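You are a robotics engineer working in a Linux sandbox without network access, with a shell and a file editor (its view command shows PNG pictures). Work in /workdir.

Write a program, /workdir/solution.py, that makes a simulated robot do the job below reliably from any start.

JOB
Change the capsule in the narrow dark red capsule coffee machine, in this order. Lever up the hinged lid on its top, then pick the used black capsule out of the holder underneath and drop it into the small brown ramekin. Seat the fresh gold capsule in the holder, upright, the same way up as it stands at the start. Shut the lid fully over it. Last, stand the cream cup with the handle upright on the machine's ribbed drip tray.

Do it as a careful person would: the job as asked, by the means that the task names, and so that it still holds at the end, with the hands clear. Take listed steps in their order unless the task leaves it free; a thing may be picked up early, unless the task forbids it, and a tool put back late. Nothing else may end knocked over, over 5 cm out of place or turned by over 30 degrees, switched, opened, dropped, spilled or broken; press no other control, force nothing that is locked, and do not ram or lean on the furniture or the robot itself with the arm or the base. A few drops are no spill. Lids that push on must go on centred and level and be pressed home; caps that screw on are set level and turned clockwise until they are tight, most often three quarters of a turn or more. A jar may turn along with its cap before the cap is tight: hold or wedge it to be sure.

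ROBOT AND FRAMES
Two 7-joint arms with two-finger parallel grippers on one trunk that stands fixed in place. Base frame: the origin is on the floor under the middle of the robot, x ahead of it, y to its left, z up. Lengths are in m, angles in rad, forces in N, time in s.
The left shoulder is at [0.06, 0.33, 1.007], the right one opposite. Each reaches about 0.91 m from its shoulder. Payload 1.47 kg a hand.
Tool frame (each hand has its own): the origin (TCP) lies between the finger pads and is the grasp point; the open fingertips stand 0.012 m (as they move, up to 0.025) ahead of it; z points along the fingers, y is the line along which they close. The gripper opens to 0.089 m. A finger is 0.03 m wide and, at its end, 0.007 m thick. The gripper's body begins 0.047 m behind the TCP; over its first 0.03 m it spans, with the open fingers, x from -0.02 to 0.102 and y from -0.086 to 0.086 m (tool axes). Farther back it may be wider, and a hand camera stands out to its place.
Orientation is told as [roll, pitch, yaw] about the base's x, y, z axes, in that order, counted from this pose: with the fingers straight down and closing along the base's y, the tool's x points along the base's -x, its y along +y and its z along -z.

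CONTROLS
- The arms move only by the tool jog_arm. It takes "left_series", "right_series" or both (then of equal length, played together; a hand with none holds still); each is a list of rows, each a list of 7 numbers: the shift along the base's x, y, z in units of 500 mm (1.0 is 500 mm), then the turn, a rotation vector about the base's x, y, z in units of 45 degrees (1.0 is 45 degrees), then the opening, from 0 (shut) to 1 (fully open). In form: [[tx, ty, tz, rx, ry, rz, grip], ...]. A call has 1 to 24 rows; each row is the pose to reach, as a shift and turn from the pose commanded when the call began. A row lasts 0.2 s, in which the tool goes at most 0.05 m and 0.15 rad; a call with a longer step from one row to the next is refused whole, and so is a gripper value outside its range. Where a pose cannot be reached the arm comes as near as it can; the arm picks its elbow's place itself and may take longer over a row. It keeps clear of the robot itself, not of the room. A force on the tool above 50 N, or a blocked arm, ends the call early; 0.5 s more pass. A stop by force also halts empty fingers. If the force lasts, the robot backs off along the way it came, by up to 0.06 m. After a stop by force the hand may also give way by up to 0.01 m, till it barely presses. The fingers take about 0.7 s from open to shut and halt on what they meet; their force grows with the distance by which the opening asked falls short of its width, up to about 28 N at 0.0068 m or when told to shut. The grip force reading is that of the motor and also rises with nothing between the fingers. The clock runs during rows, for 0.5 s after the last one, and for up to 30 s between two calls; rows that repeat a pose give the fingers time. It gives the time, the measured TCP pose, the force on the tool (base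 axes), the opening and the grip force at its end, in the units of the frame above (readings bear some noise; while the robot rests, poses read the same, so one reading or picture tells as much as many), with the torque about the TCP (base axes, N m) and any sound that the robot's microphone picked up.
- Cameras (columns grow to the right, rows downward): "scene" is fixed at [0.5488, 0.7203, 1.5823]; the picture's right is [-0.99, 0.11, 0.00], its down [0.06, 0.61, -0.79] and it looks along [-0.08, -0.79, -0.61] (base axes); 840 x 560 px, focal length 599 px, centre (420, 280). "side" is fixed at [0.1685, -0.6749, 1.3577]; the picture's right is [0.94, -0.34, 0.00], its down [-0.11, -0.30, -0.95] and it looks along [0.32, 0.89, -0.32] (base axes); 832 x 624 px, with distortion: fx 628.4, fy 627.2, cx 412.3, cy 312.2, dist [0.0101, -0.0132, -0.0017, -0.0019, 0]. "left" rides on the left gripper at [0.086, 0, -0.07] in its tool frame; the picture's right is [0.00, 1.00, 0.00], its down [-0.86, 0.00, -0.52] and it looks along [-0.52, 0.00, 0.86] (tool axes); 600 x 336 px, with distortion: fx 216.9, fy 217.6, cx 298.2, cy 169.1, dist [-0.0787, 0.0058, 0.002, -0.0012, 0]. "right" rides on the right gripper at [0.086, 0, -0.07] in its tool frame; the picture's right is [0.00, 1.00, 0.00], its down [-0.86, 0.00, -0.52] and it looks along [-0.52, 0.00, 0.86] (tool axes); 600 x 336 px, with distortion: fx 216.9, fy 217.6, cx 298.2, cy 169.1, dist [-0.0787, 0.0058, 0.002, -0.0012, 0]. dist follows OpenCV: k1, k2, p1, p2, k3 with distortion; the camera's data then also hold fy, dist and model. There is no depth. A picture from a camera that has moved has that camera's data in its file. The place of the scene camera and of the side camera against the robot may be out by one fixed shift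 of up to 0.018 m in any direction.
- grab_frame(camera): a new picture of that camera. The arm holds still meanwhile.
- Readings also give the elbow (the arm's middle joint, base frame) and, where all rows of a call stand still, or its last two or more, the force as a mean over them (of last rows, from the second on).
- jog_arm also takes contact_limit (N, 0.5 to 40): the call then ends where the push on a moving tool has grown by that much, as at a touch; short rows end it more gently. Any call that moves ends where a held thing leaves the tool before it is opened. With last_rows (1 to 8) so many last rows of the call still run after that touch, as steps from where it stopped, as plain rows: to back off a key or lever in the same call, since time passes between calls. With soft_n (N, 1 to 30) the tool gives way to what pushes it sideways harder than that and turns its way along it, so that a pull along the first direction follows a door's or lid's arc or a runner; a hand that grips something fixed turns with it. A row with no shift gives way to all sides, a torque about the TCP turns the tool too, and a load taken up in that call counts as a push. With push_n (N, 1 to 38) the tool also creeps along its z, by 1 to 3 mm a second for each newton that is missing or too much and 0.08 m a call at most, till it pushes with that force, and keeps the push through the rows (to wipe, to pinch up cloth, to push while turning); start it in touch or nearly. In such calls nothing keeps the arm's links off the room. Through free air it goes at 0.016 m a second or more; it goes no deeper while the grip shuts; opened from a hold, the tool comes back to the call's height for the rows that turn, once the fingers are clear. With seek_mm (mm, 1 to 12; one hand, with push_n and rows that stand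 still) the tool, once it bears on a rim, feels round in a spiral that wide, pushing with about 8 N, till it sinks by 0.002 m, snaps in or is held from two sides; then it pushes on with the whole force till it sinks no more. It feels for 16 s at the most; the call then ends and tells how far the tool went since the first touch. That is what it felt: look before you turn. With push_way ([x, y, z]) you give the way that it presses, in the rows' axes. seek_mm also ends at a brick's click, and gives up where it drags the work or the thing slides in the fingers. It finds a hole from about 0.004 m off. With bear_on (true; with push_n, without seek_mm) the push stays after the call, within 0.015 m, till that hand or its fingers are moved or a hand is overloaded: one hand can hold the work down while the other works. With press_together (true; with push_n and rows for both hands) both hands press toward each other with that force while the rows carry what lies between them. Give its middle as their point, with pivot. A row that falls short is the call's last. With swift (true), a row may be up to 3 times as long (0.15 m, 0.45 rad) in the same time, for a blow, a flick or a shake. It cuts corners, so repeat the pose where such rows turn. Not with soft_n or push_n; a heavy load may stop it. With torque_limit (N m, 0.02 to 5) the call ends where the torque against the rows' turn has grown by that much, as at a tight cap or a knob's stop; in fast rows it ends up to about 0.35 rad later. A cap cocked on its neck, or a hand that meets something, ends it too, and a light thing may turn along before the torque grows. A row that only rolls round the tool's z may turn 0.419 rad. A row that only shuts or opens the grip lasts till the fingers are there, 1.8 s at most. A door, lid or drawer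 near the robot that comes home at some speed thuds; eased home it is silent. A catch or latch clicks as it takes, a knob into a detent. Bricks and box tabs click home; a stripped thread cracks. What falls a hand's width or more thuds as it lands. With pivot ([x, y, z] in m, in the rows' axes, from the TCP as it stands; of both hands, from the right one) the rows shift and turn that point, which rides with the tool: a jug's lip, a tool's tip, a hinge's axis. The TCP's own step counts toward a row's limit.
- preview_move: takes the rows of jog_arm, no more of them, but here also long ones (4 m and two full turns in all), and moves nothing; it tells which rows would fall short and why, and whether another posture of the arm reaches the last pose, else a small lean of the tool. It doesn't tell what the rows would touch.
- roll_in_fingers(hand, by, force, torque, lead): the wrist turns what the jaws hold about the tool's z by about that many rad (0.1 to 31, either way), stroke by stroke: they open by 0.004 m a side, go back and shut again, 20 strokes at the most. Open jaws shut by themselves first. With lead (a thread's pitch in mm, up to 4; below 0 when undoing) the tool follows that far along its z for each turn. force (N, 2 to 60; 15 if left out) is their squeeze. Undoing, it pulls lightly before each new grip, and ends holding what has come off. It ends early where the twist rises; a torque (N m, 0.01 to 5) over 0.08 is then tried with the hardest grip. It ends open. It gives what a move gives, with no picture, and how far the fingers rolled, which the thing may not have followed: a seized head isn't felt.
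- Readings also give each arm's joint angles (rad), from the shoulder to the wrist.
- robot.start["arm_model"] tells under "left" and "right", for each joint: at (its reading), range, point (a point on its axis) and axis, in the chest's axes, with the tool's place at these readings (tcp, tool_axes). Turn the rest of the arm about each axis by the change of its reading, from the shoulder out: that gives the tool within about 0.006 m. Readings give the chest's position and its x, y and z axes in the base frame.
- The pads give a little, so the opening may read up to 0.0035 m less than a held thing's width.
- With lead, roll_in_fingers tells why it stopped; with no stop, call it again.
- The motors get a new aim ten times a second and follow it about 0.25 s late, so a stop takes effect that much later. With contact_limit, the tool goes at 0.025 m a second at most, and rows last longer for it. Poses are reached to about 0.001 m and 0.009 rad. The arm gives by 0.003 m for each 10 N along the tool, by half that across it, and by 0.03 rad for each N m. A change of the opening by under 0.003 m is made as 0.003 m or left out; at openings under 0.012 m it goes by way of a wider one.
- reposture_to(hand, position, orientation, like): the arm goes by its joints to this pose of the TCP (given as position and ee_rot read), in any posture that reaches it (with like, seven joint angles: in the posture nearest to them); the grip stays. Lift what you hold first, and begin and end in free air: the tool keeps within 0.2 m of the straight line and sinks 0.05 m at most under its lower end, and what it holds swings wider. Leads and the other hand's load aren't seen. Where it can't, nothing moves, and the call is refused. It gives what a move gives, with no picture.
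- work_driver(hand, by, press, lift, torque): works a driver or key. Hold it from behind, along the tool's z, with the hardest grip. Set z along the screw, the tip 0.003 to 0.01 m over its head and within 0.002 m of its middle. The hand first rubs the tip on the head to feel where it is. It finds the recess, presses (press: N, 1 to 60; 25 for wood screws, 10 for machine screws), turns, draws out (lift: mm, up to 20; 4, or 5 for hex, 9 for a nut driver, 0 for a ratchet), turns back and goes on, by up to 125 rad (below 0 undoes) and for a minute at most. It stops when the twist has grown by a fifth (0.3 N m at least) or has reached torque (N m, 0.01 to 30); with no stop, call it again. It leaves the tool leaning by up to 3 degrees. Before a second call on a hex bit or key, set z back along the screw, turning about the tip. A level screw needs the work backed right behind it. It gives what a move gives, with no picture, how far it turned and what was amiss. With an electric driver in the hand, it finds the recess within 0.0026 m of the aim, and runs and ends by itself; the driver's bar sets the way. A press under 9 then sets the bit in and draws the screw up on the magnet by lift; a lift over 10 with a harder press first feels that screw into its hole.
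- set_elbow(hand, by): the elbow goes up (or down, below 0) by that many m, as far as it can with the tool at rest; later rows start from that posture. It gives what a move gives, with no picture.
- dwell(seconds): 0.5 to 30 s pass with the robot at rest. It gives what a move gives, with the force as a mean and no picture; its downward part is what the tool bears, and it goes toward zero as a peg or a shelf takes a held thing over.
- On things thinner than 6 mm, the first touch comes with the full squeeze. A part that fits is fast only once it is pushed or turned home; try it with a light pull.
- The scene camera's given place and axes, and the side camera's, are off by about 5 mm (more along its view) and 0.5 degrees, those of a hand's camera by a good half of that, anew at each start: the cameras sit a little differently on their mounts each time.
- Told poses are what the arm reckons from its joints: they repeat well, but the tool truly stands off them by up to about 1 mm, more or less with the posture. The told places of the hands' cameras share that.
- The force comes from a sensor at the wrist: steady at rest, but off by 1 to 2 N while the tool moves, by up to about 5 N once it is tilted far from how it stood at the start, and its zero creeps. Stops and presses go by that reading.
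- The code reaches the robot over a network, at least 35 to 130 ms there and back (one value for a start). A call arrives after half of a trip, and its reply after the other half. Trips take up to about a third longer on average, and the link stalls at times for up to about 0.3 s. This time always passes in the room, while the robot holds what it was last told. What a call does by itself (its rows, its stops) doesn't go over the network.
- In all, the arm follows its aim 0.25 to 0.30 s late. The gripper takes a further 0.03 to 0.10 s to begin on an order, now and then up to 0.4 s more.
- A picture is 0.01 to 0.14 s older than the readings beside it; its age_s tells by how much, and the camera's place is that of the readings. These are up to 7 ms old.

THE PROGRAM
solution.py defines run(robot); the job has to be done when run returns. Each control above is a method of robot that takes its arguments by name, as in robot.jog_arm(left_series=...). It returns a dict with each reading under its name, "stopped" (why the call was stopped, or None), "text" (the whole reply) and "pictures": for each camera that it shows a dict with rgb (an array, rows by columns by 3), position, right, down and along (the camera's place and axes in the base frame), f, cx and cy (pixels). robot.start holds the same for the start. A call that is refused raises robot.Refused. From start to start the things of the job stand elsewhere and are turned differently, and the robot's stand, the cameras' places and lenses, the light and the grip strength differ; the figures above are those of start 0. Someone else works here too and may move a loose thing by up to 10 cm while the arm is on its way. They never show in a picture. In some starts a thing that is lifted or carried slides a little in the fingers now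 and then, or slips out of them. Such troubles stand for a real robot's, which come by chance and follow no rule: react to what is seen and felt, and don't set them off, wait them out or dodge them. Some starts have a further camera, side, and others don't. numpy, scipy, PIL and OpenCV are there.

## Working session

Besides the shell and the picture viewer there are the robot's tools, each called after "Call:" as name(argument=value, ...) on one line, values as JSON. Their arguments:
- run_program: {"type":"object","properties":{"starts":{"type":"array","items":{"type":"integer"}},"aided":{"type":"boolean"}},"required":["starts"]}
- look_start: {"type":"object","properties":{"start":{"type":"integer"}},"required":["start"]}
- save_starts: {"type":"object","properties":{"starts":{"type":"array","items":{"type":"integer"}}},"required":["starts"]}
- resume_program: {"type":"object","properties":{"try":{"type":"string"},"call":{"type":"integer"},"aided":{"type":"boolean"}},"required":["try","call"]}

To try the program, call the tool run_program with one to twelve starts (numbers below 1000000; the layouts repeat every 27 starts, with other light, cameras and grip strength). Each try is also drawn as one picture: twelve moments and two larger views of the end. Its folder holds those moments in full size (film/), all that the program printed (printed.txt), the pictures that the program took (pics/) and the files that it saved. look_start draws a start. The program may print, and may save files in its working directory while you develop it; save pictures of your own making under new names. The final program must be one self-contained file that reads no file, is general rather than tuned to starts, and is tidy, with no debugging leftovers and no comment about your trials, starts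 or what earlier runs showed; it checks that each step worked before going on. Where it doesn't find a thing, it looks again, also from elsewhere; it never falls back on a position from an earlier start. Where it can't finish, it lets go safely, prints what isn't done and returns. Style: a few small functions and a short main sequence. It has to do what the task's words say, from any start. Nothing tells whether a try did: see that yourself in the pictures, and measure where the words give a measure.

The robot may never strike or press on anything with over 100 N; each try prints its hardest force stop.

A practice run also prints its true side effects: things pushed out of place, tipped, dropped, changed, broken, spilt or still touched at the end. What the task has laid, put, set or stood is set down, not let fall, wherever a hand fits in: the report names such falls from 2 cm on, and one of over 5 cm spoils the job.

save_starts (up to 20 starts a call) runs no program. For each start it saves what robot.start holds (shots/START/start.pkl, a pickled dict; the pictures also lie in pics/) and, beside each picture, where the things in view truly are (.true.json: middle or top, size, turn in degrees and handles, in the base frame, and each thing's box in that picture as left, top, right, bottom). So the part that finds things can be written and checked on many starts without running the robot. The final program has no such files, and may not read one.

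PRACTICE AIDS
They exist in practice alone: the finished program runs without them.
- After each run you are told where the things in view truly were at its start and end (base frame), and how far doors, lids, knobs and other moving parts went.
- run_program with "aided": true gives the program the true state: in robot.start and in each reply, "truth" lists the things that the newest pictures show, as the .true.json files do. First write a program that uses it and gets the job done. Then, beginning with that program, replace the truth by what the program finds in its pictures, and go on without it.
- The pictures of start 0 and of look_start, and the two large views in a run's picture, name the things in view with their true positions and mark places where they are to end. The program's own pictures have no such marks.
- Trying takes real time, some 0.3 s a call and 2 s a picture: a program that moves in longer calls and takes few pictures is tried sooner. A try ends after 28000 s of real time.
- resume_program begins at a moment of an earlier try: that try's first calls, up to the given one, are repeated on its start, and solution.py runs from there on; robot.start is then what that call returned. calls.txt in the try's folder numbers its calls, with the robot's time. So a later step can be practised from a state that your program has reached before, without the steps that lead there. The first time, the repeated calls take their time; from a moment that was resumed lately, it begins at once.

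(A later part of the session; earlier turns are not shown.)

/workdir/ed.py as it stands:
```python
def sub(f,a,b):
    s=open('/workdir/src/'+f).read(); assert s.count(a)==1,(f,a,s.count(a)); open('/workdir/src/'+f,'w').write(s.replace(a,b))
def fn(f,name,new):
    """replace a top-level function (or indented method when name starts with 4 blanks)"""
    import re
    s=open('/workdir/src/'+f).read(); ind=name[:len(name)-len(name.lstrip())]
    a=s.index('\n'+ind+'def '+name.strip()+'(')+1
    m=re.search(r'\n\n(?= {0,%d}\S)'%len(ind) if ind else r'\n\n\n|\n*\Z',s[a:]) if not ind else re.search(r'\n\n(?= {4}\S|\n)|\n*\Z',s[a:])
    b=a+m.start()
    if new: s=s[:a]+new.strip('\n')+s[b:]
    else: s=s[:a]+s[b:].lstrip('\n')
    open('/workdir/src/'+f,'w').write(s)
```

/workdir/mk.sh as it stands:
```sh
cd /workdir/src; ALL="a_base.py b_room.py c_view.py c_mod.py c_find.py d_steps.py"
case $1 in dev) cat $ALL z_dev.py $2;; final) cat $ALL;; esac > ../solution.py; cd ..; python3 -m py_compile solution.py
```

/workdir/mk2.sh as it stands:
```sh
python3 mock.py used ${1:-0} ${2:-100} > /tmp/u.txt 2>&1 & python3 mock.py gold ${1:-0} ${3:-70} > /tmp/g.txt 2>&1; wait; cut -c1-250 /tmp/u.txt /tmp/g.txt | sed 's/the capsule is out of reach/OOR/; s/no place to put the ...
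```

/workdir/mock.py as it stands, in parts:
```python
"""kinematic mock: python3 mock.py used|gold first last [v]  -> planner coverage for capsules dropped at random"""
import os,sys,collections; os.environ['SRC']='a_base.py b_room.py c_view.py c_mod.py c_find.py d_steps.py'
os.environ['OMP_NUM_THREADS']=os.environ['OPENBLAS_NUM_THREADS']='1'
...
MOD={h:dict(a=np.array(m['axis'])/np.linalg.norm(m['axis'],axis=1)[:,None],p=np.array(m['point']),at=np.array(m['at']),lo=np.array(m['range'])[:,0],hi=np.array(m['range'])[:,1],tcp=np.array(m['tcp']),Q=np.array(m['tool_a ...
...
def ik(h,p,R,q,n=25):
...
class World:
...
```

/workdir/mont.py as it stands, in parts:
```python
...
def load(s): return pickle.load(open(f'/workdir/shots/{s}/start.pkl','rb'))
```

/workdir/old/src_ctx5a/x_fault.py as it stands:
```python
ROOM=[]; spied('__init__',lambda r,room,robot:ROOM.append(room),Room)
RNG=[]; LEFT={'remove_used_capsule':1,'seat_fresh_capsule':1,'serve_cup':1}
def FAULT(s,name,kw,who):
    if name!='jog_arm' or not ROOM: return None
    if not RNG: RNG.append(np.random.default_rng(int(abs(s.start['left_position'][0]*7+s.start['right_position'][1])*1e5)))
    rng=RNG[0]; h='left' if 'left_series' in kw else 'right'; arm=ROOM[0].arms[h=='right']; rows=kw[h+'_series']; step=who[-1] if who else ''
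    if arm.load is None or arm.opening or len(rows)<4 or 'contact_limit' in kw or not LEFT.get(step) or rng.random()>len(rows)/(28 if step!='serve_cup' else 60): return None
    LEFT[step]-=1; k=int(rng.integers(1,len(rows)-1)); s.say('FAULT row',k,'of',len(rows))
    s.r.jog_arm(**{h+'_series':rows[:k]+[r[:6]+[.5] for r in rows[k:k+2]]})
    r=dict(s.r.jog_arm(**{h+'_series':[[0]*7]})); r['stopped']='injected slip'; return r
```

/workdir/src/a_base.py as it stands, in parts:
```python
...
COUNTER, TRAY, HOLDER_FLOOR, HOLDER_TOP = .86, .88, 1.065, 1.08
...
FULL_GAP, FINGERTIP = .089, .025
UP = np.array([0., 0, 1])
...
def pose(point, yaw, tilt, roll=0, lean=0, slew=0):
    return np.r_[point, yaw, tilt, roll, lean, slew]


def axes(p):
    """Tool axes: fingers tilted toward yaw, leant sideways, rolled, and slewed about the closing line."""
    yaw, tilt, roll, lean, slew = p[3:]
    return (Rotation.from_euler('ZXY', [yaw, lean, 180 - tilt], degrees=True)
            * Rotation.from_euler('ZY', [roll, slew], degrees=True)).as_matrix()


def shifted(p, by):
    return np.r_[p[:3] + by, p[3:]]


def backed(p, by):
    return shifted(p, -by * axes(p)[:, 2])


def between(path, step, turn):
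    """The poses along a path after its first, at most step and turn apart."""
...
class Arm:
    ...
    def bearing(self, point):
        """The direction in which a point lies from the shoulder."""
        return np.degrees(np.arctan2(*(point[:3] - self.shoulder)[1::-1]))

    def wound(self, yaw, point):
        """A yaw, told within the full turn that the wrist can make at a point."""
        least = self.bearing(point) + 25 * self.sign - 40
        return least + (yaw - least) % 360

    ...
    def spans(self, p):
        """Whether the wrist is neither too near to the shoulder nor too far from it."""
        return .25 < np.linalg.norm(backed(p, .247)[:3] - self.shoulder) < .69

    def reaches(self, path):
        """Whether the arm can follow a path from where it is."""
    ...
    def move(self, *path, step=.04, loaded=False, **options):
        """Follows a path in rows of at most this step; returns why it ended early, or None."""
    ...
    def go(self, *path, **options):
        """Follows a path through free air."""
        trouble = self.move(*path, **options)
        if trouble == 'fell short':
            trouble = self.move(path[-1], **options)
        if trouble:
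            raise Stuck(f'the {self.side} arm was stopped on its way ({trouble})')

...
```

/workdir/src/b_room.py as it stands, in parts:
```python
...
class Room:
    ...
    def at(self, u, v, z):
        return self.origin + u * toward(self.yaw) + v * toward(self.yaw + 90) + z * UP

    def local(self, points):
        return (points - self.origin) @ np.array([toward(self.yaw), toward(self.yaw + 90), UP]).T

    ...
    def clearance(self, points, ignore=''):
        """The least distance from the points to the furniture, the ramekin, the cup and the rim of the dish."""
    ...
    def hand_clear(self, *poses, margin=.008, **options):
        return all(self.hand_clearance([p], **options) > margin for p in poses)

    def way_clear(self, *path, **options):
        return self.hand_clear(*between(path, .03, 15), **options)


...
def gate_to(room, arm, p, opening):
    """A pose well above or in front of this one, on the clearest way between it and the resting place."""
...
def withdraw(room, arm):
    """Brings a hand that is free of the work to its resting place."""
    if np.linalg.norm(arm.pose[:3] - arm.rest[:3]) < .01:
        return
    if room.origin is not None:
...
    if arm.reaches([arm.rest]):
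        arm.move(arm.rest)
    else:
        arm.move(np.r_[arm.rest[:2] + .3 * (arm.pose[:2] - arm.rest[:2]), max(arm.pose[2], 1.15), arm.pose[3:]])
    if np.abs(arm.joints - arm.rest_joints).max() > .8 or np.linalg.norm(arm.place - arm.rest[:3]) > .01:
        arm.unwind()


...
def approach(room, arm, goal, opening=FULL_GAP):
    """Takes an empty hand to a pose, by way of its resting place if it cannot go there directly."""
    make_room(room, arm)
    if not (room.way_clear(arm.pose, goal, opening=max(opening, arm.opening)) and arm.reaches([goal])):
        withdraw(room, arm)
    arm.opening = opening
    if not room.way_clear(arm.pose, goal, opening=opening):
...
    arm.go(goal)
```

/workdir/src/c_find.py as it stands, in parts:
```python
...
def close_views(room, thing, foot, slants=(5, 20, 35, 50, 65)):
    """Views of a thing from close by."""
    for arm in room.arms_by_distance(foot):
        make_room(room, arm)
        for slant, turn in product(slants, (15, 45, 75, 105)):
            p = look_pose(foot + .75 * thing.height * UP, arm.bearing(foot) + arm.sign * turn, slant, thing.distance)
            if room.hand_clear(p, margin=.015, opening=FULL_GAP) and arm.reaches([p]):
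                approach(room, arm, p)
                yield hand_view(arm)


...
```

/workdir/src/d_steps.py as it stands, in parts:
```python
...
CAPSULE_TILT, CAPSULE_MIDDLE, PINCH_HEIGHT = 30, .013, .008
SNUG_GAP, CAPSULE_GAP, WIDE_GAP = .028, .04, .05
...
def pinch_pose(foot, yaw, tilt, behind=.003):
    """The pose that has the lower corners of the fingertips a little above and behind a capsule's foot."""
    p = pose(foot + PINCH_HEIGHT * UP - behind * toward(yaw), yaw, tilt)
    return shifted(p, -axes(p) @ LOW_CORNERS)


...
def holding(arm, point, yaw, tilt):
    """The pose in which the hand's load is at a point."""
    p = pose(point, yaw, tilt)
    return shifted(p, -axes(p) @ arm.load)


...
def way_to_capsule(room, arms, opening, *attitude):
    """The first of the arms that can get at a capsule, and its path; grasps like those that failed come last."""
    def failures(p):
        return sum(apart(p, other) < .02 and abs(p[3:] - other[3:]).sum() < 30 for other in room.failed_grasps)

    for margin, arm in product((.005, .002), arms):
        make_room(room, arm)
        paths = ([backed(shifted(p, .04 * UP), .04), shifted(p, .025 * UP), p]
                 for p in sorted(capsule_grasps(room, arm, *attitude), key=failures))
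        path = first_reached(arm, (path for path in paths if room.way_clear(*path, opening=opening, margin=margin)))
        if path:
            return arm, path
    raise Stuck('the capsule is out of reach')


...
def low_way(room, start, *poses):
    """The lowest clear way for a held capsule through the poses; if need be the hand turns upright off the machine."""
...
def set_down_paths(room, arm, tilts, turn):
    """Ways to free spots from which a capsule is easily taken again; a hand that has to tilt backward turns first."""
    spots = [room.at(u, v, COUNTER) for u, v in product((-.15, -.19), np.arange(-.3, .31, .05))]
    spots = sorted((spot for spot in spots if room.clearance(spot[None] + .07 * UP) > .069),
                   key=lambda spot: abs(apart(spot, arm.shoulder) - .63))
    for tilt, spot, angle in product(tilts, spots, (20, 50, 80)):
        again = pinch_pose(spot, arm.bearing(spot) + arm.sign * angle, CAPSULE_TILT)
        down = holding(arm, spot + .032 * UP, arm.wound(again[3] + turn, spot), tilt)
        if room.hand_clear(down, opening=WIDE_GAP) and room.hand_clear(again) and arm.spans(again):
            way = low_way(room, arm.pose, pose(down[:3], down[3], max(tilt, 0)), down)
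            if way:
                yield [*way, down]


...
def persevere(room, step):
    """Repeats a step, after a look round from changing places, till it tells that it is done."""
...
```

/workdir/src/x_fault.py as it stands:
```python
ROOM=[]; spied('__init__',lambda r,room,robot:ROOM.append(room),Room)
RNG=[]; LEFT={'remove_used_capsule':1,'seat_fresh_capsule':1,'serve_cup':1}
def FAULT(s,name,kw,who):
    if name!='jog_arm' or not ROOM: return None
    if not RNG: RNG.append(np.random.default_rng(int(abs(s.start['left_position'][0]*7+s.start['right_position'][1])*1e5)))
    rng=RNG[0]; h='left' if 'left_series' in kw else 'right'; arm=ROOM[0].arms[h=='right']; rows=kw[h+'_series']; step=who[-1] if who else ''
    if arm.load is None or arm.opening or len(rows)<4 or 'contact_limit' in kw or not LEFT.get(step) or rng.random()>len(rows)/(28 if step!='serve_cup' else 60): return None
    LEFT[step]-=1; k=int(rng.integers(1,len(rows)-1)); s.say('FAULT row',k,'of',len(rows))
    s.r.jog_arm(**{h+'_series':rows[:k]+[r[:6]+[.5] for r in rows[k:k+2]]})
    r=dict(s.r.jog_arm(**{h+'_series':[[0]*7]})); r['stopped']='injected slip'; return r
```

```bash
cd /workdir && python3 - <<'EOF'
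from ed import *
fn('b_room.py','gate_to','''
def way_out(room, arm, p, opening):
    """One or two poses on a clear way from this one to the resting place, or none."""
    u, v, z = room.local(p[:3])
    gates = [np.r_[room.at(min(u, front), v, max(z, height)), p[3:]]
             for front, height in ((-.15, 1.06), (-.15, 1.), (u, 1.06), (-.2, 1.06), (-.15, z), (-.25, 1.))]
    upright = np.r_[room.at(-.24, np.clip(v, -.1, .1), max(z, 1.1)), p[3], 0, p[5:]]
    ways = ([gate, *turning] for turning, gate in product(([], [upright]), gates))
    return next((way for way in ways if room.way_clear(p, *way, arm.rest, opening=opening)), [])
''')
sub('b_room.py','''    if room.origin is not None:
        arm.move(gate_to(room, arm, arm.pose, arm.opening))
''','''    if room.origin is not None:
        arm.move(*way_out(room, arm, arm.pose, arm.opening) or [backed(arm.pose, .08)])
''')
sub('b_room.py','''arm.go(gate_to(room, arm, goal, opening))''','''arm.go(*way_out(room, arm, goal, opening)[::-1])''')
sub('d_steps.py','''(path for path in paths if room.way_clear(*path, opening=opening, margin=margin)))''','''(path for path in paths if room.way_clear(*path, opening=opening, margin=margin)
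                                   and way_out(room, arm, path[0], opening)))''')
sub('c_find.py','''if room.hand_clear(p, margin=.015, opening=FULL_GAP) and arm.reaches([p]):''','''if room.hand_clear(p, margin=.015, opening=FULL_GAP) and way_out(room, arm, p, FULL_GAP) and arm.reaches([p]):''')
EOF
python3 mock.py gold 43 44 v | head -30 | cut -c1-170; python3 mock.py used 4 5 v | head -30| cut -c1-170
```

```text
    l withdraw<look_round [-0.642  0.167  1.311] [8. 0.] [ 0.9 -0.3 -0.1  1.3 -0.   2.2 -2.4]  0.0
    l withdraw<look_round [-0.7    0.291  1.25 ] [8. 0.] [ 0.8 -0.5 -0.3  1.6 -0.2  2.  -2.5]  0.0
    r withdraw<look_round [-0.463  0.028  1.311] [-8.  0.] [ 0.6 -0.   0.2  1.   0.   2.2 -2.4]  0.0
    r withdraw<look_round [-0.304 -0.105  1.25 ] [-8.  0.] [ 0.4 -0.5 -0.1  1.6 -0.1  2.  -2.6]  0.0
    r approach<look_into_holder<seat_fresh [-0.032 -0.     1.175] [-15.   0.] [ 0.3 -0.1 -0.3  1.7 -0.4  1.2 -2.2]  0.0
    r withdraw<approach<close_views<examin [-0.15  -0.     1.175] [-45.  30.] [ 0.4 -0.3 -0.1  1.9 -0.5  1.3 -2. ]  0.0
    r withdraw<approach<close_views<examin [-0.304 -0.105  1.25 ] [-45.  30.] [ 0.6 -0.5 -0.2  1.6 -0.1  2.  -2.5]  0.0
    r approach<close_views<examine<fetch_f [-0.151 -0.096  0.961] [-15.   0.] [ 0.3 -0.2 -0.6  2.2  0.1  1.2 -2.1]  0.0
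    r approach<close_views<examine<fetch_f [-0.188 -0.066  0.974] [-75. -14.] [ 0.4 -0.5 -0.4  2.5 -0.3  0.9 -2.6]  0.0
  examine L [-0.195 -0.07   0.862] 81
    r approach<pick_up<fetch_fresh_capsule [-0.211 -0.081  0.975] [-15.  11.] [ 0.4 -0.7 -0.3  2.7 -0.4  0.8 -2.6]  0.0
    r pick_up<fetch_fresh_capsule<seat_fre [-0.199 -0.073  0.923] [-10.  20.] [ 0.4 -0.6 -0.4  2.8 -0.5  0.6 -2.6]  0.0
    r touch<pick_up<fetch_fresh_capsule<se [-0.199 -0.073  0.886] [-10.  20.] [ 0.4 -0.5 -0.5  2.8 -0.6  0.5 -2.5] touch ground 0.0
    r pick_up<fetch_fresh_capsule<seat_fre [-0.2   -0.073  0.889] [-10.  20.] [ 0.5 -0.5 -0.5  2.8 -0.6  0.5 -2.5]  0.0
    r fingers<grip<pick_up<fetch_fresh_cap [-0.2   -0.073  0.889] [-10.  20.] [ 0.5 -0.5 -0.5  2.8 -0.6  0.5 -2.5]  0.0
    r pick_up<fetch_fresh_capsule<seat_fre [-0.2   -0.073  0.904] [-10.  20.] [ 0.5 -0.5 -0.5  2.8 -0.6  0.6 -2.5]  0.0
seat_fresh_capsule: no place to put the capsule down
    r let_go [-0.2   -0.073  0.889] [-10.  20.] [ 0.5 -0.5 -0.5  2.8 -0.6  0.5 -2.5] touch load 0.0
  released L [-0.195 -0.07   0.86 ] 73 [0.15 0.94 0.3 ]
    r fingers<let_go [-0.2   -0.073  0.889] [-10.  20.] [ 0.5 -0.5 -0.5  2.8 -0.6  0.5 -2.5]  0.0
    r let_go [-0.216 -0.085  0.945] [-10.  20.] [ 0.5 -0.7 -0.5  2.8 -0.6  0.8 -2.5]  0.0
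    r withdraw<let_go [-0.216 -0.085  1.06 ] [-10.  20.] [ 0.6 -0.8 -0.4  2.5 -0.5  1.1 -2.6]  0.0
    r withdraw<let_go [-0.304 -0.105  1.25 ] [-10.  20.] [ 0.7 -0.5 -0.3  1.6 -0.2  2.  -2.5]  0.0
    r approach<look_into_holder<seat_fresh [-0.032 -0.     1.175] [-15.   0.] [ 0.6 -0.1 -0.5  1.7 -0.4  1.2 -2.2]  0.0
    r withdraw<approach<close_views<examin [-0.15  -0.     1.175] [-45.  30.] [ 0.6 -0.3 -0.3  1.9 -0.6  1.3 -2. ]  0.0
    r withdraw<approach<close_views<examin [-0.304 -0.105  1.25 ] [-45.  30.] [ 0.8 -0.5 -0.3  1.6 -0.2  2.  -2.4]  0.0
    r approach<close_views<examine<fetch_f [-0.151 -0.095  0.961] [-15.   0.] [ 0.5 -0.2 -0.7  2.2  0.1  1.2 -2. ]  0.0
    r approach<close_views<examine<fetch_f [-0.189 -0.066  0.974] [-75. -14.] [ 0.6 -0.5 -0.5  2.5 -0.4  1.  -2.6]  0.0
  examine L [-0.195 -0.068  0.862] 73
    r approach<pick_up<fetch_fresh_capsule [-0.212 -0.076  0.975] [-15.  11.] [ 0.5 -0.7 -0.4  2.7 -0.5  0.9 -2.3]  0.0
    l withdraw<look_round [-0.352  0.011  1.311] [8. 0.] [ 0.9 -0.3 -0.1  1.3 -0.   2.2 -2.4]  0.0
    l withdraw<look_round [-0.305  0.14   1.25 ] [8. 0.] [ 0.8 -0.5 -0.3  1.6 -0.2  2.  -2.5]  0.0
    r withdraw<look_round [-0.323 -0.214  1.311] [-8.  0.] [ 0.6 -0.   0.2  1.   0.   2.2 -2.4]  0.0
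    r withdraw<look_round [-0.305 -0.42   1.25 ] [-8.  0.] [ 0.4 -0.5 -0.1  1.6 -0.1  2.  -2.6]  0.0
    l approach<look_into_holder<remove_use [-0.032 -0.     1.175] [15.  0.] [ 0.8 -0.  -0.4  1.7 -0.2  1.  -2.7]  0.0
    l withdraw<approach<close_views<examin [-0.15  -0.     1.175] [ 0. 30.] [ 0.9 -0.4 -0.3  2.  -0.4  1.1 -2.4]  0.0
    l withdraw<approach<close_views<examin [-0.305  0.14   1.25 ] [ 0. 30.] [ 0.8 -0.5 -0.4  1.6 -0.2  2.  -2.4]  0.0
    l approach<close_views<examine<remove_ [-0.049  0.126  0.971] [15.  0.] [ 0.6  0.2 -0.6  1.8  0.1  1.2 -2. ]  0.0
    l withdraw<approach<close_views<examin [-0.15   0.126  1.06 ] [65.  1.] [ 0.7 -0.2 -0.5  2.  -0.1  1.4 -1.8]  0.0
    l withdraw<approach<close_views<examin [-0.305  0.14   1.25 ] [65.  1.] [ 0.8 -0.5 -0.3  1.6 -0.2  2.  -2.4]  0.0
    l approach<close_views<examine<remove_ [-0.074  0.101  0.973] [15.  0.] [ 0.9 -0.1 -0.7  2.3 -0.4  0.6 -2.6]  0.0
  examine L [-0.061  0.103  0.862] 136
    l withdraw<make_room<way_to_capsule<pi [-0.15   0.101  1.06 ] [ 5. 23.] [ 0.9 -0.5 -0.5  2.3 -0.5  1.  -2.5]  0.0
    l withdraw<make_room<way_to_capsule<pi [-0.305  0.14   1.25 ] [ 5. 23.] [ 0.9 -0.5 -0.4  1.6 -0.2  2.  -2.4]  0.0
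    l approach<pick_up<remove_used_capsule [-0.238  0.135  1.167] [15.  0.] [ 0.3 -0.2 -0.1  1.6 -0.1  1.9 -0.3]  0.0
    l approach<pick_up<remove_used_capsule [-0.17   0.13   1.085] [148.  15.] [ 0.  -0.3 -0.1  2.1  0.5  1.3  1.5]  0.0
    l approach<pick_up<remove_used_capsule [-0.15   0.128  1.06 ] [280.  30.] [-0.1 -0.5  0.1  2.4  0.6  0.8  2.1]  0.0
    l approach<pick_up<remove_used_capsule [-0.091  0.128  0.971] [320.  35.] [-0.  -0.2  0.1  2.4  0.8  0.6  1.9]  0.0
    l pick_up<remove_used_capsule [-0.073  0.113  0.923] [320.  35.] [ 0.  -0.   0.1  2.4  0.9  0.4  1.8]  0.0
    l touch<pick_up<remove_used_capsule [-0.073  0.113  0.898] [320.  35.] [0.  0.  0.1 2.4 1.  0.4 1.7] touch finger-dish 0.0
    l pick_up<remove_used_capsule [-0.073  0.113  0.901] [320.  35.] [0.  0.  0.1 2.4 1.  0.4 1.7]  0.0
    l fingers<grip<pick_up<remove_used_cap [-0.073  0.113  0.901] [320.  35.] [0.  0.  0.1 2.4 1.  0.4 1.7]  0.0
remove_used_capsule: the fingers have missed
    l let_go [-0.1    0.135  0.95 ] [320.  35.] [-0.  -0.2  0.   2.5  0.8  0.5  1.8]  0.0
    l withdraw<let_go [-0.15   0.135  1.06 ] [320.  35.] [-0.1 -0.5  0.1  2.4  0.6  0.8  2.1]  0.0
    l withdraw<let_go [-0.217  0.137  1.143] [320.  35.] [ 0.1 -0.1 -0.   1.6  0.1  2.   0.2]  0.0
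    l withdraw<let_go [-0.285  0.139  1.225] [187.  20.] [ 0.5 -0.5 -0.2  1.7 -0.2  1.9 -1.9]  0.0
    l withdraw<let_go [-0.305  0.14   1.25 ] [55.  5.] [ 0.7 -0.5 -0.3  1.6 -0.2  2.  -2.5]  0.0
    l approach<look_into_holder<remove_use [-0.032 -0.     1.175] [15.  0.] [ 0.8 -0.  -0.4  1.7 -0.2  1.  -2.7]  0.0
    l withdraw<approach<close_views<examin [-0.15  -0.     1.175] [ 0. 30.] [ 0.8 -0.4 -0.2  2.  -0.4  1.1 -2.4]  0.0Traceback (most recent call last):
  File "/workdir/mock.py", line 131, in <module>
    with contextlib.nullcontext() if V else contextlib.redirect_stdout(out): ok=persevere(W.room,remove_used_capsule if kind=='used' else seat_fresh_capsule)
                                                                                ~~~~~~~~~^^^^^^^^^^^^^^^^^^^^^^^^^^^^^^^^^^^^^^^^^^^^^^^^^^^^^^^^^^^^^^^^^^^^
  File "src", line 1168, in persevere
  File "src", line 1031, in seat_fresh_capsule
  File "src", line 1015, in fetch_fresh_capsule
  File "/workdir/mock.py", line 118, in examine
    if not list(islice(close_views(room,capsule,W.foot),1)): raise Stuck('no view')
           ~~~~^^^^^^^^^^^^^^^^^^^^^^^^^^^^^^^^^^^^^^^^^^^^
  File "src", line 620, in close_views
  File "src", line 290, in approach
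  File "src", line 275, in withdraw
  File "src", line 138, in move
  File "/workdir/mock.py", line 59, in jog_arm
    if V: print('   ',h[0],'<'.join(w for w in stack() if w not in('move','go','jog_arm','stack'))[:36],W.room.local(P).round(3),W.room.arms[h=='right'].pose[3:5].round(),s.q[h].round(1),stopped or '',round(e,3))
          ~~~~~^^^^^^^^^^^^^^^^^^^^^^^^^^^^^^^^^^^^^^^^^^^^^^^^^^^^^^^^^^^^^^^^^^^^^^^^^^^^^^^^^^^^^^^^^^^^^^^^^^^^^^^^^^^^^^^^^^^^^^^^^^^^^^^^^^^^^^^^^^^^^^^^^^^^^^^^^^^^^^^^^^^^^^^^^^^^^^^^^^^^^^^^^^^^^^^^^^^^^
BrokenPipeError: [Errno 32] Broken pipe
Traceback (most recent call last):
  File "src", line 1168, in persevere
  File "src", line 977, in remove_used_capsule
  File "src", line 884, in pick_up
  File "src", line 811, in grip
Stuck: the fingers have missed

During handling of the above exception, another exception occurred:

Traceback (most recent call last):
  File "/workdir/mock.py", line 131, in <module>
    with contextlib.nullcontext() if V else contextlib.redirect_stdout(out): ok=persevere(W.room,remove_used_capsule if kind=='used' else seat_fresh_capsule)
                                                                                ~~~~~~~~~^^^^^^^^^^^^^^^^^^^^^^^^^^^^^^^^^^^^^^^^^^^^^^^^^^^^^^^^^^^^^^^^^^^^
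  File "src", line 1174, in persevere
  File "src", line 1160, in let_go
  File "src", line 275, in withdraw
  File "src", line 138, in move
  File "/workdir/mock.py", line 59, in jog_arm
    if V: print('   ',h[0],'<'.join(w for w in stack() if w not in('move','go','jog_arm','stack'))[:36],W.room.local(P).round(3),W.room.arms[h=='right'].pose[3:5].round(),s.q[h].round(1),stopped or '',round(e,3))
          ~~~~~^^^^^^^^^^^^^^^^^^^^^^^^^^^^^^^^^^^^^^^^^^^^^^^^^^^^^^^^^^^^^^^^^^^^^^^^^^^^^^^^^^^^^^^^^^^^^^^^^^^^^^^^^^^^^^^^^^^^^^^^^^^^^^^^^^^^^^^^^^^^^^^^^^^^^^^^^^^^^^^^^^^^^^^^^^^^^^^^^^^^^^^^^^^^^^^^^^^^^
BrokenPipeError: [Errno 32] Broken pipe
```

```bash
cd /workdir && cat > /tmp/d.py <<'EOF'
import sys; sys.argv=['x']; sys.path.insert(0,'/workdir')
import mock as m; from mock import *
def sd(room,arm,tilts,turn=0):
    spots = [room.at(u, v, COUNTER) for u, v in product((-.15, -.19), np.arange(-.3, .31, .05))]
    for s in spots:
        if room.clearance(s[None] + .07 * UP) > .069:
          for angle in (20,50,80):
            again = pinch_pose(s, arm.bearing(s) + arm.sign * angle, CAPSULE_TILT)
            down = holding(arm, s + .032 * UP, arm.wound(again[3] + turn, s), tilts[0])
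            way = low_way(room, arm.pose, pose(down[:3], down[3], max(tilts[0], 0)), down)
            print(room.local(s).round(2),angle,down[3:5].round(),room.hand_clear(down, opening=WIDE_GAP), room.hand_clear(again), arm.spans(again),way and len(way),way and arm.reaches([*way,down]))
    sys.exit()
m.set_down=sd
m.W=World(43%27,np.random.default_rng(43),'gold'); m.W.rounds=0
persevere(m.W.room,seat_fresh_capsule)
EOF
python3 /tmp/d.py
```

```text
Traceback (most recent call last):
  File "/tmp/d.py", line 13, in <module>
    m.set_down=sd
    ^^^^^^^^^^
AttributeError: 'dict' object has no attribute 'set_down' and no __dict__ for setting new attributes
```

```bash
cd /workdir && sed -i 's/import mock as m; from mock import \*/from mock import *; import mock as m/' /tmp/d.py && python3 /tmp/d.py
```

```text
[-0.15 -0.3   0.86] 20 [211.  20.] True True False 5 False
[-0.15 -0.3   0.86] 50 [181.  20.] False True True None None
[-0.15 -0.3   0.86] 80 [151.  20.] False False True None None
[-0.15 -0.05  0.86] 20 [247.  20.] True True True 5 False
[-0.15 -0.05  0.86] 50 [217.  20.] True True True 5 False
[-0.15 -0.05  0.86] 80 [187.  20.] False True True None None
[-0.15 -0.    0.86] 20 [252.  20.] True True True 5 False
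[-0.15 -0.    0.86] 50 [222.  20.] True True True 5 False
[-0.15 -0.    0.86] 80 [192.  20.] True True True 5 False
[-0.15  0.15  0.86] 20 [262.  20.] True True True 5 False
[-0.15  0.15  0.86] 50 [232.  20.] True True True 5 False
[-0.15  0.15  0.86] 80 [202.  20.] True True True 3 False
[-0.15  0.3   0.86] 20 [269.  20.] True True True 3 False
[-0.15  0.3   0.86] 50 [239.  20.] True True True 3 False
[-0.15  0.3   0.86] 80 [209.  20.] True True False 5 False
[-0.19 -0.3   0.86] 20 [212.  20.] True True False 5 False
[-0.19 -0.3   0.86] 50 [182.  20.] True True False 5 False
[-0.19 -0.3   0.86] 80 [152.  20.] False True True None None
[-0.19 -0.05  0.86] 20 [251.  20.] True True True 3 False
[-0.19 -0.05  0.86] 50 [221.  20.] True True True 3 False
[-0.19 -0.05  0.86] 80 [191.  20.] True True True 3 False
[-0.19 -0.    0.86] 20 [256.  20.] True True True 3 False
[-0.19 -0.    0.86] 50 [226.  20.] True True True 3 False
[-0.19 -0.    0.86] 80 [196.  20.] True True True 3 False
[-0.19  0.3   0.86] 20 [272.  20.] True True True 3 False
[-0.19  0.3   0.86] 50 [242.  20.] True True True 3 False
[-0.19  0.3   0.86] 80 [212.  20.] True True True 3 False
```

```bash
cd /workdir && cat > /tmp/d2.py <<'EOF'
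import sys; sys.argv=['x']; sys.path.insert(0,'/workdir')
from mock import *; import mock as m
print(MOD['right']['lo'],MOD['right']['hi'])
def sd(room,arm,tilts,turn=0):
    path=next(set_down_paths(room,arm,tilts,turn)); q=m.W.robot.q[arm.side]
    print([arm.spans(p) for p in path])
    for p in between([arm.pose,*path],.05,25):
        q,e=ik(arm.side,p[:3],axes(p),q); print(p[:5].round(2),q.round(1),round(e,3))
    sys.exit()
m.set_down=sd
m.W=World(43%27,np.random.default_rng(43),'gold'); m.W.rounds=0
persevere(m.W.room,seat_fresh_capsule)
EOF
python3 /tmp/d2.py
```

```text
[-3.05433 -2.02458 -3.05433 -0.05236 -3.05433 -1.65806 -3.05433] [3.05433 2.05949 3.05433 3.15905 3.05433 3.10669 3.05433]
[np.True_, np.False_, np.False_, np.False_]
[  0.43  -0.33   0.94 -10.    20.  ] [ 0.5 -0.6 -0.5  2.7 -0.6  0.7 -2.5] 0.0
[ 0.45 -0.31  0.94 13.49 20.  ] [ 0.7 -0.6 -0.7  2.7 -0.5  0.6 -3. ] 0.0
[ 0.47 -0.29  0.94 36.98 20.  ] [ 1.3 -1.  -1.2  2.5 -0.9  1.  -3.1] 0.0
[ 0.49 -0.27  0.94 60.47 20.  ] [ 2.  -2.  -0.9  2.3 -1.5  2.  -3.1] 0.034
[ 0.52 -0.24  0.94 83.95 20.  ] [ 2.2 -2.  -0.8  2.2 -1.5  2.1 -3.1] 0.142
[  0.54  -0.22   0.94 107.44  20.  ] [ 2.3 -2.  -0.8  2.1 -1.5  2.2 -3.1] 0.252
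[  0.56  -0.2    0.94 130.93  20.  ] [ 2.5 -2.  -0.7  1.9 -1.5  2.3 -3.1] 0.363
[  0.58  -0.18   0.94 154.42  20.  ] [ 2.6 -2.  -0.6  1.8 -1.5  2.4 -3.1] 0.474
[  0.61  -0.16   0.94 177.91  20.  ] [ 2.8 -2.  -0.5  1.7 -1.6  2.5 -3.1] 0.583
[  0.63  -0.13   0.94 201.4   20.  ] [ 2.9 -2.  -0.4  1.5 -1.6  2.6 -3.1] 0.689
[  0.65  -0.11   0.94 224.88  20.  ] [ 3.  -2.  -0.3  1.4 -1.6  2.7 -3.1] 0.79
[  0.67  -0.09   0.94 248.37  20.  ] [ 3.1 -1.9 -0.4  1.2 -1.5  2.7 -3.1] 0.888
[  0.7   -0.07   0.94 271.86  20.  ] [ 3.1 -1.3 -1.6  0.9 -1.6  1.9 -0.8] 0.069
[  0.7   -0.07   0.94 271.86  20.  ] [ 3.1 -1.3 -1.6  0.9 -1.6  2.  -0.8] 0.078
[  0.7   -0.07   0.91 271.86  20.  ] [ 3.1 -1.3 -1.6  0.9 -1.6  1.9 -0.8] 0.072
```

```bash
cd /workdir && python3 - <<'EOF'
import sys; sys.argv=['x']
from mock import *
for h in MOD: print(h,MOD[h]['a'][6],MOD[h]['Q'][:,2],MOD[h]['at'])
EOF
grep -h "jog r.*pick_up\|jog r.*drop_in" runs/019_start16/log.txt | cut -c1-150 | head -20; python3 - <<'EOF'
import pickle,glob,numpy as np
for f in sorted(glob.glob('/workdir/runs/019_start16/p*right.pkl'))[:22]:
    p=pickle.load(open(f,'rb')); print(f[-30:],np.round(p['tcp'][:5],2))
EOF
```

```text
left [-0.0012    0.0016    0.999998] [ 0.0012 -0.0016 -1.    ] [ 0.85451 -0.28693 -0.11484  1.26379 -0.03857  2.16072 -2.41606]
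right [ 0.0006      0.0013     -0.99999898] [ 0.0006  0.0013 -1.    ] [ 0.57474 -0.03351  0.20804  1.0074   0.00908  2.1656  -2.35375]
68 107.2 jog r drop_in_ramekin<remove_used_capsule [ 0.5499 -0.3524  1.0212] F [-0.2  0.1  0.1] o 0 g 0.0 q [ 0.5 -0.2 -0.3  2.2 -0.6  0.9 -1.9] injec
99 138.8 jog r pick_up<remove_used_capsule [ 0.5177 -0.2782  0.9716] F [-0.6  0.1  0. ] o 1 g 0.0499 q [ 0.7 -0.3 -0.5  2.5 -0.9  0.7 -1.7]   
100 140.0 jog r pick_up<remove_used_capsule [ 0.5369 -0.2895  0.924 ] F [-0.6 -0.2 -0.2] o 0 g 0.0499 q [ 0.7 -0.1 -0.5  2.5 -1.   0.5 -1.6]   
102 143.7 jog r touch<pick_up [ 0.5371 -0.2891  0.8875] F [-0.5  0.1  0.3] o 1 g 0.0499 q [ 0.7 -0.  -0.5  2.5 -1.1  0.4 -1.5] STOP 14 (right hand): t
103 144.5 jog r pick_up<remove_used_capsule [ 0.5368 -0.2894  0.8905] F [-0.6 -0.2 -0.1] o 1 g 0.0499 q [ 0.7 -0.1 -0.5  2.5 -1.1  0.4 -1.5]   
105 146.8 jog r pick_up<remove_used_capsule [ 0.5367 -0.2892  0.9053] F [-0.4  0.  -0.1] o 1 g 0.0288 q [ 0.7 -0.1 -0.5  2.5 -1.1  0.5 -1.6]   used[0.
107 148.2 jog r drop_in_ramekin<remove_used_capsule [ 0.5098 -0.3144  0.954 ] F [-0.4 -0.2 -0.2] o 0 g 0.0 q [ 0.7 -0.3 -0.5  2.5 -1.   0.7 -1.7] STOP
138 181.5 jog r withdraw<pick_up [ 0.5044 -0.3226  1.0588] F [-0.5  0.2  0. ] o 1 g 0.089 q [ 0.9 -0.6 -0.7  2.3 -0.7  1.  -2.3]   
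140 183.7 jog r withdraw<pick_up [ 0.3298 -0.2805  1.2489] F [-0.5 -0.4  0.1] o 0 g 0.089 q [ 1.  -0.6 -0.4  1.6 -0.2  2.  -2.4]   
141 186.1 jog r pick_up<remove_used_capsule [ 0.5167 -0.3389  0.9747] F [0.2 0.  0.1] o 0 g 0.0499 q [ 1.4 -1.  -1.2  2.3 -1.   1.1 -3. ]   
142 187.3 jog r pick_up<remove_used_capsule [ 0.5282 -0.3332  0.9216] F [-0.4 -0.5  0. ] o 1 g 0.0499 q [ 1.5 -1.  -1.4  2.3 -1.1  1.  -3. ]   
144 190.9 jog r touch<pick_up [ 0.5294 -0.3334  0.8871] F [-0.4 -0.4  0.3] o 1 g 0.0499 q [ 1.5 -1.  -1.5  2.4 -1.1  0.9 -3. ] STOP 14 (right hand): t
145 191.7 jog r pick_up<remove_used_capsule [ 0.5289 -0.3334  0.8902] F [-0.2 -0.3 -0.1] o 1 g 0.0499 q [ 1.5 -1.  -1.5  2.4 -1.1  0.9 -3. ]   
147 194.0 jog r pick_up<remove_used_capsule [ 0.5283 -0.3325  0.9054] F [-0.2 -0.4 -0.3] o 1 g 0.0368 q [ 1.5 -1.  -1.4  2.4 -1.1  0.9 -3. ]   used[0.
149 197.9 jog r drop_in_ramekin<remove_used_capsule [ 0.3948 -0.4211  0.9535] F [-0.3  0.3  0.1] o 1 g 0.0358 q [ 0.7 -0.9 -0.7  2.8 -1.1  1.1 -1.7]  
151 200.8 jog r touch<drop_in_ramekin [ 0.395  -0.4222  0.9252] F [-0.4  0.   0.1] o 1 g 0.0358 q [ 0.7 -0.9 -0.8  2.8 -1.2  1.  -1.6]   used[0.393,-0
154 203.3 jog r drop_in_ramekin<remove_used_capsule [ 0.3948 -0.4214  1.0037] F [-0.3  0.1 -0.1] o 1 g 0.0445 q [ 0.7 -1.  -0.6  2.7 -1.   1.2 -1.8]  
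181 235.7 jog r pick_up<fetch_fresh_capsule [ 0.5826 -0.1781  0.9719] F [-0.3  0.1  0.2] o 1 g 0.0397 q [ 0.6  0.1 -0.1  2.  -0.6  1.  -1.6]   
182 236.7 jog r pick_up<fetch_fresh_capsule [ 0.5963 -0.1926  0.923 ] F [0.  0.3 0.1] o 1 g 0.0397 q [ 0.5  0.2 -0.1  2.  -0.6  0.8 -1.5]   
184 240.1 jog r touch<pick_up [ 0.5965 -0.1922  0.8923] F [-0.5 -0.1  0.8] o 1 g 0.0397 q [ 0.5  0.3 -0.1  2.  -0.7  0.8 -1.5] STOP 13 (right hand): t
9_start16/p02_survey_right.pkl [  0.33  -0.28   1.25 -15.     0.  ]
019_start16/p04_find_right.pkl [  0.17  -0.58   1.05 -79.32 -14.  ]
019_start16/p05_find_right.pkl [  0.4   -0.43   1.03 -30.34   1.  ]
16/p06_look_at_front_right.pkl [  0.51  -0.31   1.17 -44.    35.  ]
16/p07_look_at_front_right.pkl [  0.51  -0.31   1.17 -44.75  35.  ]
9_start16/p09_survey_right.pkl [  0.33  -0.28   1.25 -15.     0.  ]
p11_look_into_holder_right.pkl [  0.6   -0.39   1.18 -45.12  30.  ]
9_start16/p13_survey_right.pkl [  0.33  -0.28   1.25 -15.     0.  ]
p15_look_into_holder_right.pkl [  0.6   -0.4    1.18 -44.75  30.  ]
019_start16/p16_find_right.pkl [  0.41  -0.43   1.03 -30.36   1.  ]
019_start16/p17_find_right.pkl [  0.54  -0.29   0.97 -10.78  16.  ]
_start16/p18_examine_right.pkl [  0.55  -0.3    0.97 -11.46  11.  ]
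_start16/p19_pick_up_right.pkl [  0.54  -0.29   0.92 -30.    35.  ]
9_start16/p21_survey_right.pkl [  0.33  -0.18   1.25 -15.     0.  ]
p23_look_into_holder_right.pkl [  0.6   -0.4    1.18 -45.5   30.  ]
019_start16/p24_find_right.pkl [  0.41  -0.43   1.03 -30.22   1.  ]
019_start16/p25_find_right.pkl [  0.54  -0.33   0.97 -14.81  16.  ]
_start16/p26_examine_right.pkl [  0.51  -0.33   0.97 -15.68  23.  ]
_start16/p27_pick_up_right.pkl [ 0.53 -0.33  0.92 30.   20.  ]
/p28_drop_in_ramekin_right.pkl [  0.4   -0.42   0.95 -45.22  30.  ]
/p29_drop_in_ramekin_right.pkl [  0.4   -0.42   0.93 -45.22  30.  ]
019_start16/p30_find_right.pkl [  0.41  -0.43   1.03 -30.22   1.  ]
```

```bash
cd /workdir && python3 - <<'EOF'
from ed import *
sub('a_base.py','''        least = self.bearing(point) + 25 * self.sign - 40
        return least + (yaw - least) % 360''','''        limit = self.bearing(point) - 15 * self.sign
        return limit + (yaw - limit) % (360 * self.sign)''')
EOF
time sh mk2.sh 0 200 120
```

```text
4 FAIL L u-0.060 v0.103 h136 dish0.089 ram0.232 10 {'the fingers have missed': 6, 'INWAYe': 4} {'body-fixed3@approach<pick_up': 2}
23 OK L u-0.163 v-0.225 h307 dish0.376 ram0.207 4 {'OOR': 3} {'finger-cup@fingers<grip<pick_up': 1, 'finger-cup@pick_up': 2, 'finger-cup@drop_in_ramekin': 2}
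34 FAIL L u-0.006 v0.083 h284 dish0.146 ram0.389 10 {'OOR': 10} {}
56 OK L u-0.053 v0.127 h85 dish0.086 ram0.293 1 {} {'finger-dish@fingers<grip<pick_up': 1}
69 FAIL L u-0.000 v-0.079 h294 dish0.266 ram0.255 10 {'OOR': 10} {}
85 OK L u-0.166 v0.072 h239 dish0.084 ram0.148 1 {} {'body-fixed8@approach<pick_up': 1}
123 OK L u-0.198 v0.090 h320 dish0.087 ram0.101 1 {} {'finger-dish@pick_up': 2}
135 FAIL I u0.000 v-0.074 h181 dish0.262 ram0.211 10 {'OOR': 10} {}
148 OK L u-0.020 v0.091 h340 dish0.129 ram0.315 1 {} {'body-fixed8@approach<pick_up': 1}
149 OK L u-0.188 v-0.080 h357 dish0.236 ram0.058 1 {} {'finger-ram@fingers<grip<pick_up': 1}
181 OK L u-0.170 v0.125 h165 dish0.043 ram0.295 1 {} {'finger-dish@pick_up': 1}
194 OK L u-0.170 v0.122 h344 dish0.045 ram0.172 1 {} {'finger-dish@pick_up': 1}
{'n': 200, 'ok': 196, 'hit': 9, 'picks': 196, 't': 9246, 'prev': 2393}
4 FAIL L u-0.060 v0.103 h136 dish0.089 ram0.232 10 {'the fingers have missed': 6, 'INWAYe': 4} {'body-fixed3@approach<pick_up<sea': 2}
23 OK L u-0.163 v-0.225 h307 dish0.376 ram0.207 6 {'OOR': 3} {'finger-cup@fingers<grip<pick_up': 1, 'finger-cup@pick_up': 2, 'finger-cup@set_down
34 FAIL L u-0.006 v0.083 h284 dish0.146 ram0.389 10 {'OOR': 10} {}
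56 OK L u-0.053 v0.127 h85 dish0.086 ram0.293 3 {} {'finger-dish@fingers<grip<pick_up': 1}
69 FAIL L u-0.000 v-0.079 h294 dish0.266 ram0.255 10 {'OOR': 10} {}
85 OK L u-0.166 v0.072 h239 dish0.084 ram0.148 2 {} {'body-fixed8@approach<pick_up<sea': 1}
95 OK L u-0.033 v0.043 h172 dish0.147 ram0.171 3 {} {'body-fixed3@fingers<release<set_down': 1, 'body-fixed3@set_down': 3}
100 OK L u-0.118 v0.108 h68 dish0.046 ram0.288 3 {} {'body-fixed8@set_down': 3}
105 OK L u-0.041 v0.024 h74 dish0.157 ram0.203 4 {} {'body-ram@fingers<release<set_down': 1}
114 OK L u-0.088 v0.052 h185 dish0.109 ram0.154 8 {'NOPLACE': 5} {'finger-fixed1@fingers<let_go': 2, 'body-fixed3@fingers<release<set_down': 1, 'body-fixed3@set_down': 1}
{'n': 120, 'ok': 117, 'hit': 8, 'picks': 288, 't': 13991, 'prev': 3303}
real	1m27.850s
user	2m28.714s
sys	0m0.100s
```

```bash
cd /workdir && python3 - <<'EOF'
from ed import *
sub('d_steps.py','''if room.hand_clear(down, opening=WIDE_GAP) and room.hand_clear(again) and arm.spans(again):''','''if room.hand_clear(down, opening=WIDE_GAP) and room.hand_clear(shifted(down, -.017 * UP), again) and arm.spans(again):''')
EOF
python3 mock.py gold 95 96 v 2>&1 | grep -n "set_down\|release\|examine " | cut -c1-150 | head -24; python3 mock.py gold 95 120 | cut -c1-200
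```

```text
10:  examine L [-0.032  0.044  0.882] 172
20:    l set_down<fetch_fresh_capsule<seat_fr [-0.21   0.046  0.938] [-10.  35.] [ 0.4 -0.   0.1  2.1  0.   1.  -1.3]  0.0
21:    l set_down<fetch_fresh_capsule<seat_fr [-0.21   0.046  0.938] [80.  0.] [ 0.4 -0.   0.   2.1  0.   1.   1.3]  0.0
22:    l set_down<fetch_fresh_capsule<seat_fr [-0.15   0.317  0.91 ] [230.   0.] [-0.1  0.3 -0.3  1.9  0.6  1.3  0.8]  0.0
23:    l touch<set_down<fetch_fresh_capsule<s [-0.149  0.317  0.891] [267.  35.] [-0.2  0.3 -0.2  1.9  0.6  1.3  0.8] touch load 0.0
24:  released L [-0.15   0.301  0.86 ] 94 [0.02 0.95 0.3 ]
25:    l fingers<release<set_down<fetch_fresh [-0.149  0.317  0.891] [267.  35.] [-0.2  0.3 -0.2  1.9  0.6  1.3  0.8]  0.0
26:    l set_down<fetch_fresh_capsule<seat_fr [-0.148  0.351  0.95 ] [267.  35.] [-0.3  0.3 -0.2  1.8  0.6  1.5  0.8]  0.0
27:    l set_down<fetch_fresh_capsule<seat_fr [-0.149  0.317  0.998] [267.  35.] [-0.2  0.2 -0.2  1.8  0.6  1.5  0.9]  0.0
36:  examine L [-0.151  0.301  0.862] 94
43:    l set_down<fetch_fresh_capsule<seat_fr [-0.2   -0.143  0.954] [90. 35.] [ 0.6  0.4  0.1  1.5 -0.   1.3  0.2]  0.0
44:    l set_down<fetch_fresh_capsule<seat_fr [-0.206 -0.193  0.898] [148.   4.] [ 1.   0.3 -0.2  2.1 -1.5  0.2  1.8]  0.0
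45:    l touch<set_down<fetch_fresh_capsule<s [-0.206 -0.193  0.887] [155. -45.] [ 1.   0.3 -0.2  2.1 -1.6  0.2  1.8] touch ground 0.0
46:  released S [-0.192 -0.199  0.86 ] 163 [-0.45  0.13 -0.88]
47:    l fingers<release<set_down<fetch_fresh [-0.206 -0.193  0.887] [155. -45.] [ 1.   0.3 -0.2  2.1 -1.6  0.2  1.8]  0.0
48:    l set_down<fetch_fresh_capsule<seat_fr [-0.244 -0.174  0.939] [155. -45.] [ 1.   0.1 -0.1  2.3 -1.3  0.3  1.6]  0.0
49:    l set_down<fetch_fresh_capsule<seat_fr [-0.206 -0.192  1.014] [155. -45.] [ 0.8  0.5 -0.   1.3  0.   1.4  0.4]  0.0
57:  examine S [-0.195 -0.198  0.862] 163
70:  released S [ 0.003 -0.     0.88 ] 88 [ 0.  0. -1.]
71:    l fingers<release<lower_into_holder<se [-0.002 -0.     1.096] [ 0. 30.] [ 0.4  0.3  0.   1.5 -0.3  0.9 -2.6]  0.0
100 OK L u-0.118 v0.108 h68 dish0.046 ram0.288 3 {} {'body-fixed8@set_down<fetch_fresh_capsule<seat_fresh_': 3}
114 OK L u-0.088 v0.052 h185 dish0.109 ram0.154 8 {'no place to put the capsule down': 5} {'finger-fixed1@fingers<let_go': 2}
{'n': 25, 'ok': 25, 'hit': 2, 'picks': 68, 't': 3193, 'prev': 733}
```

```bash
cd /workdir && sh mk.sh dev x_fault.py
```

```text
(no output)
```

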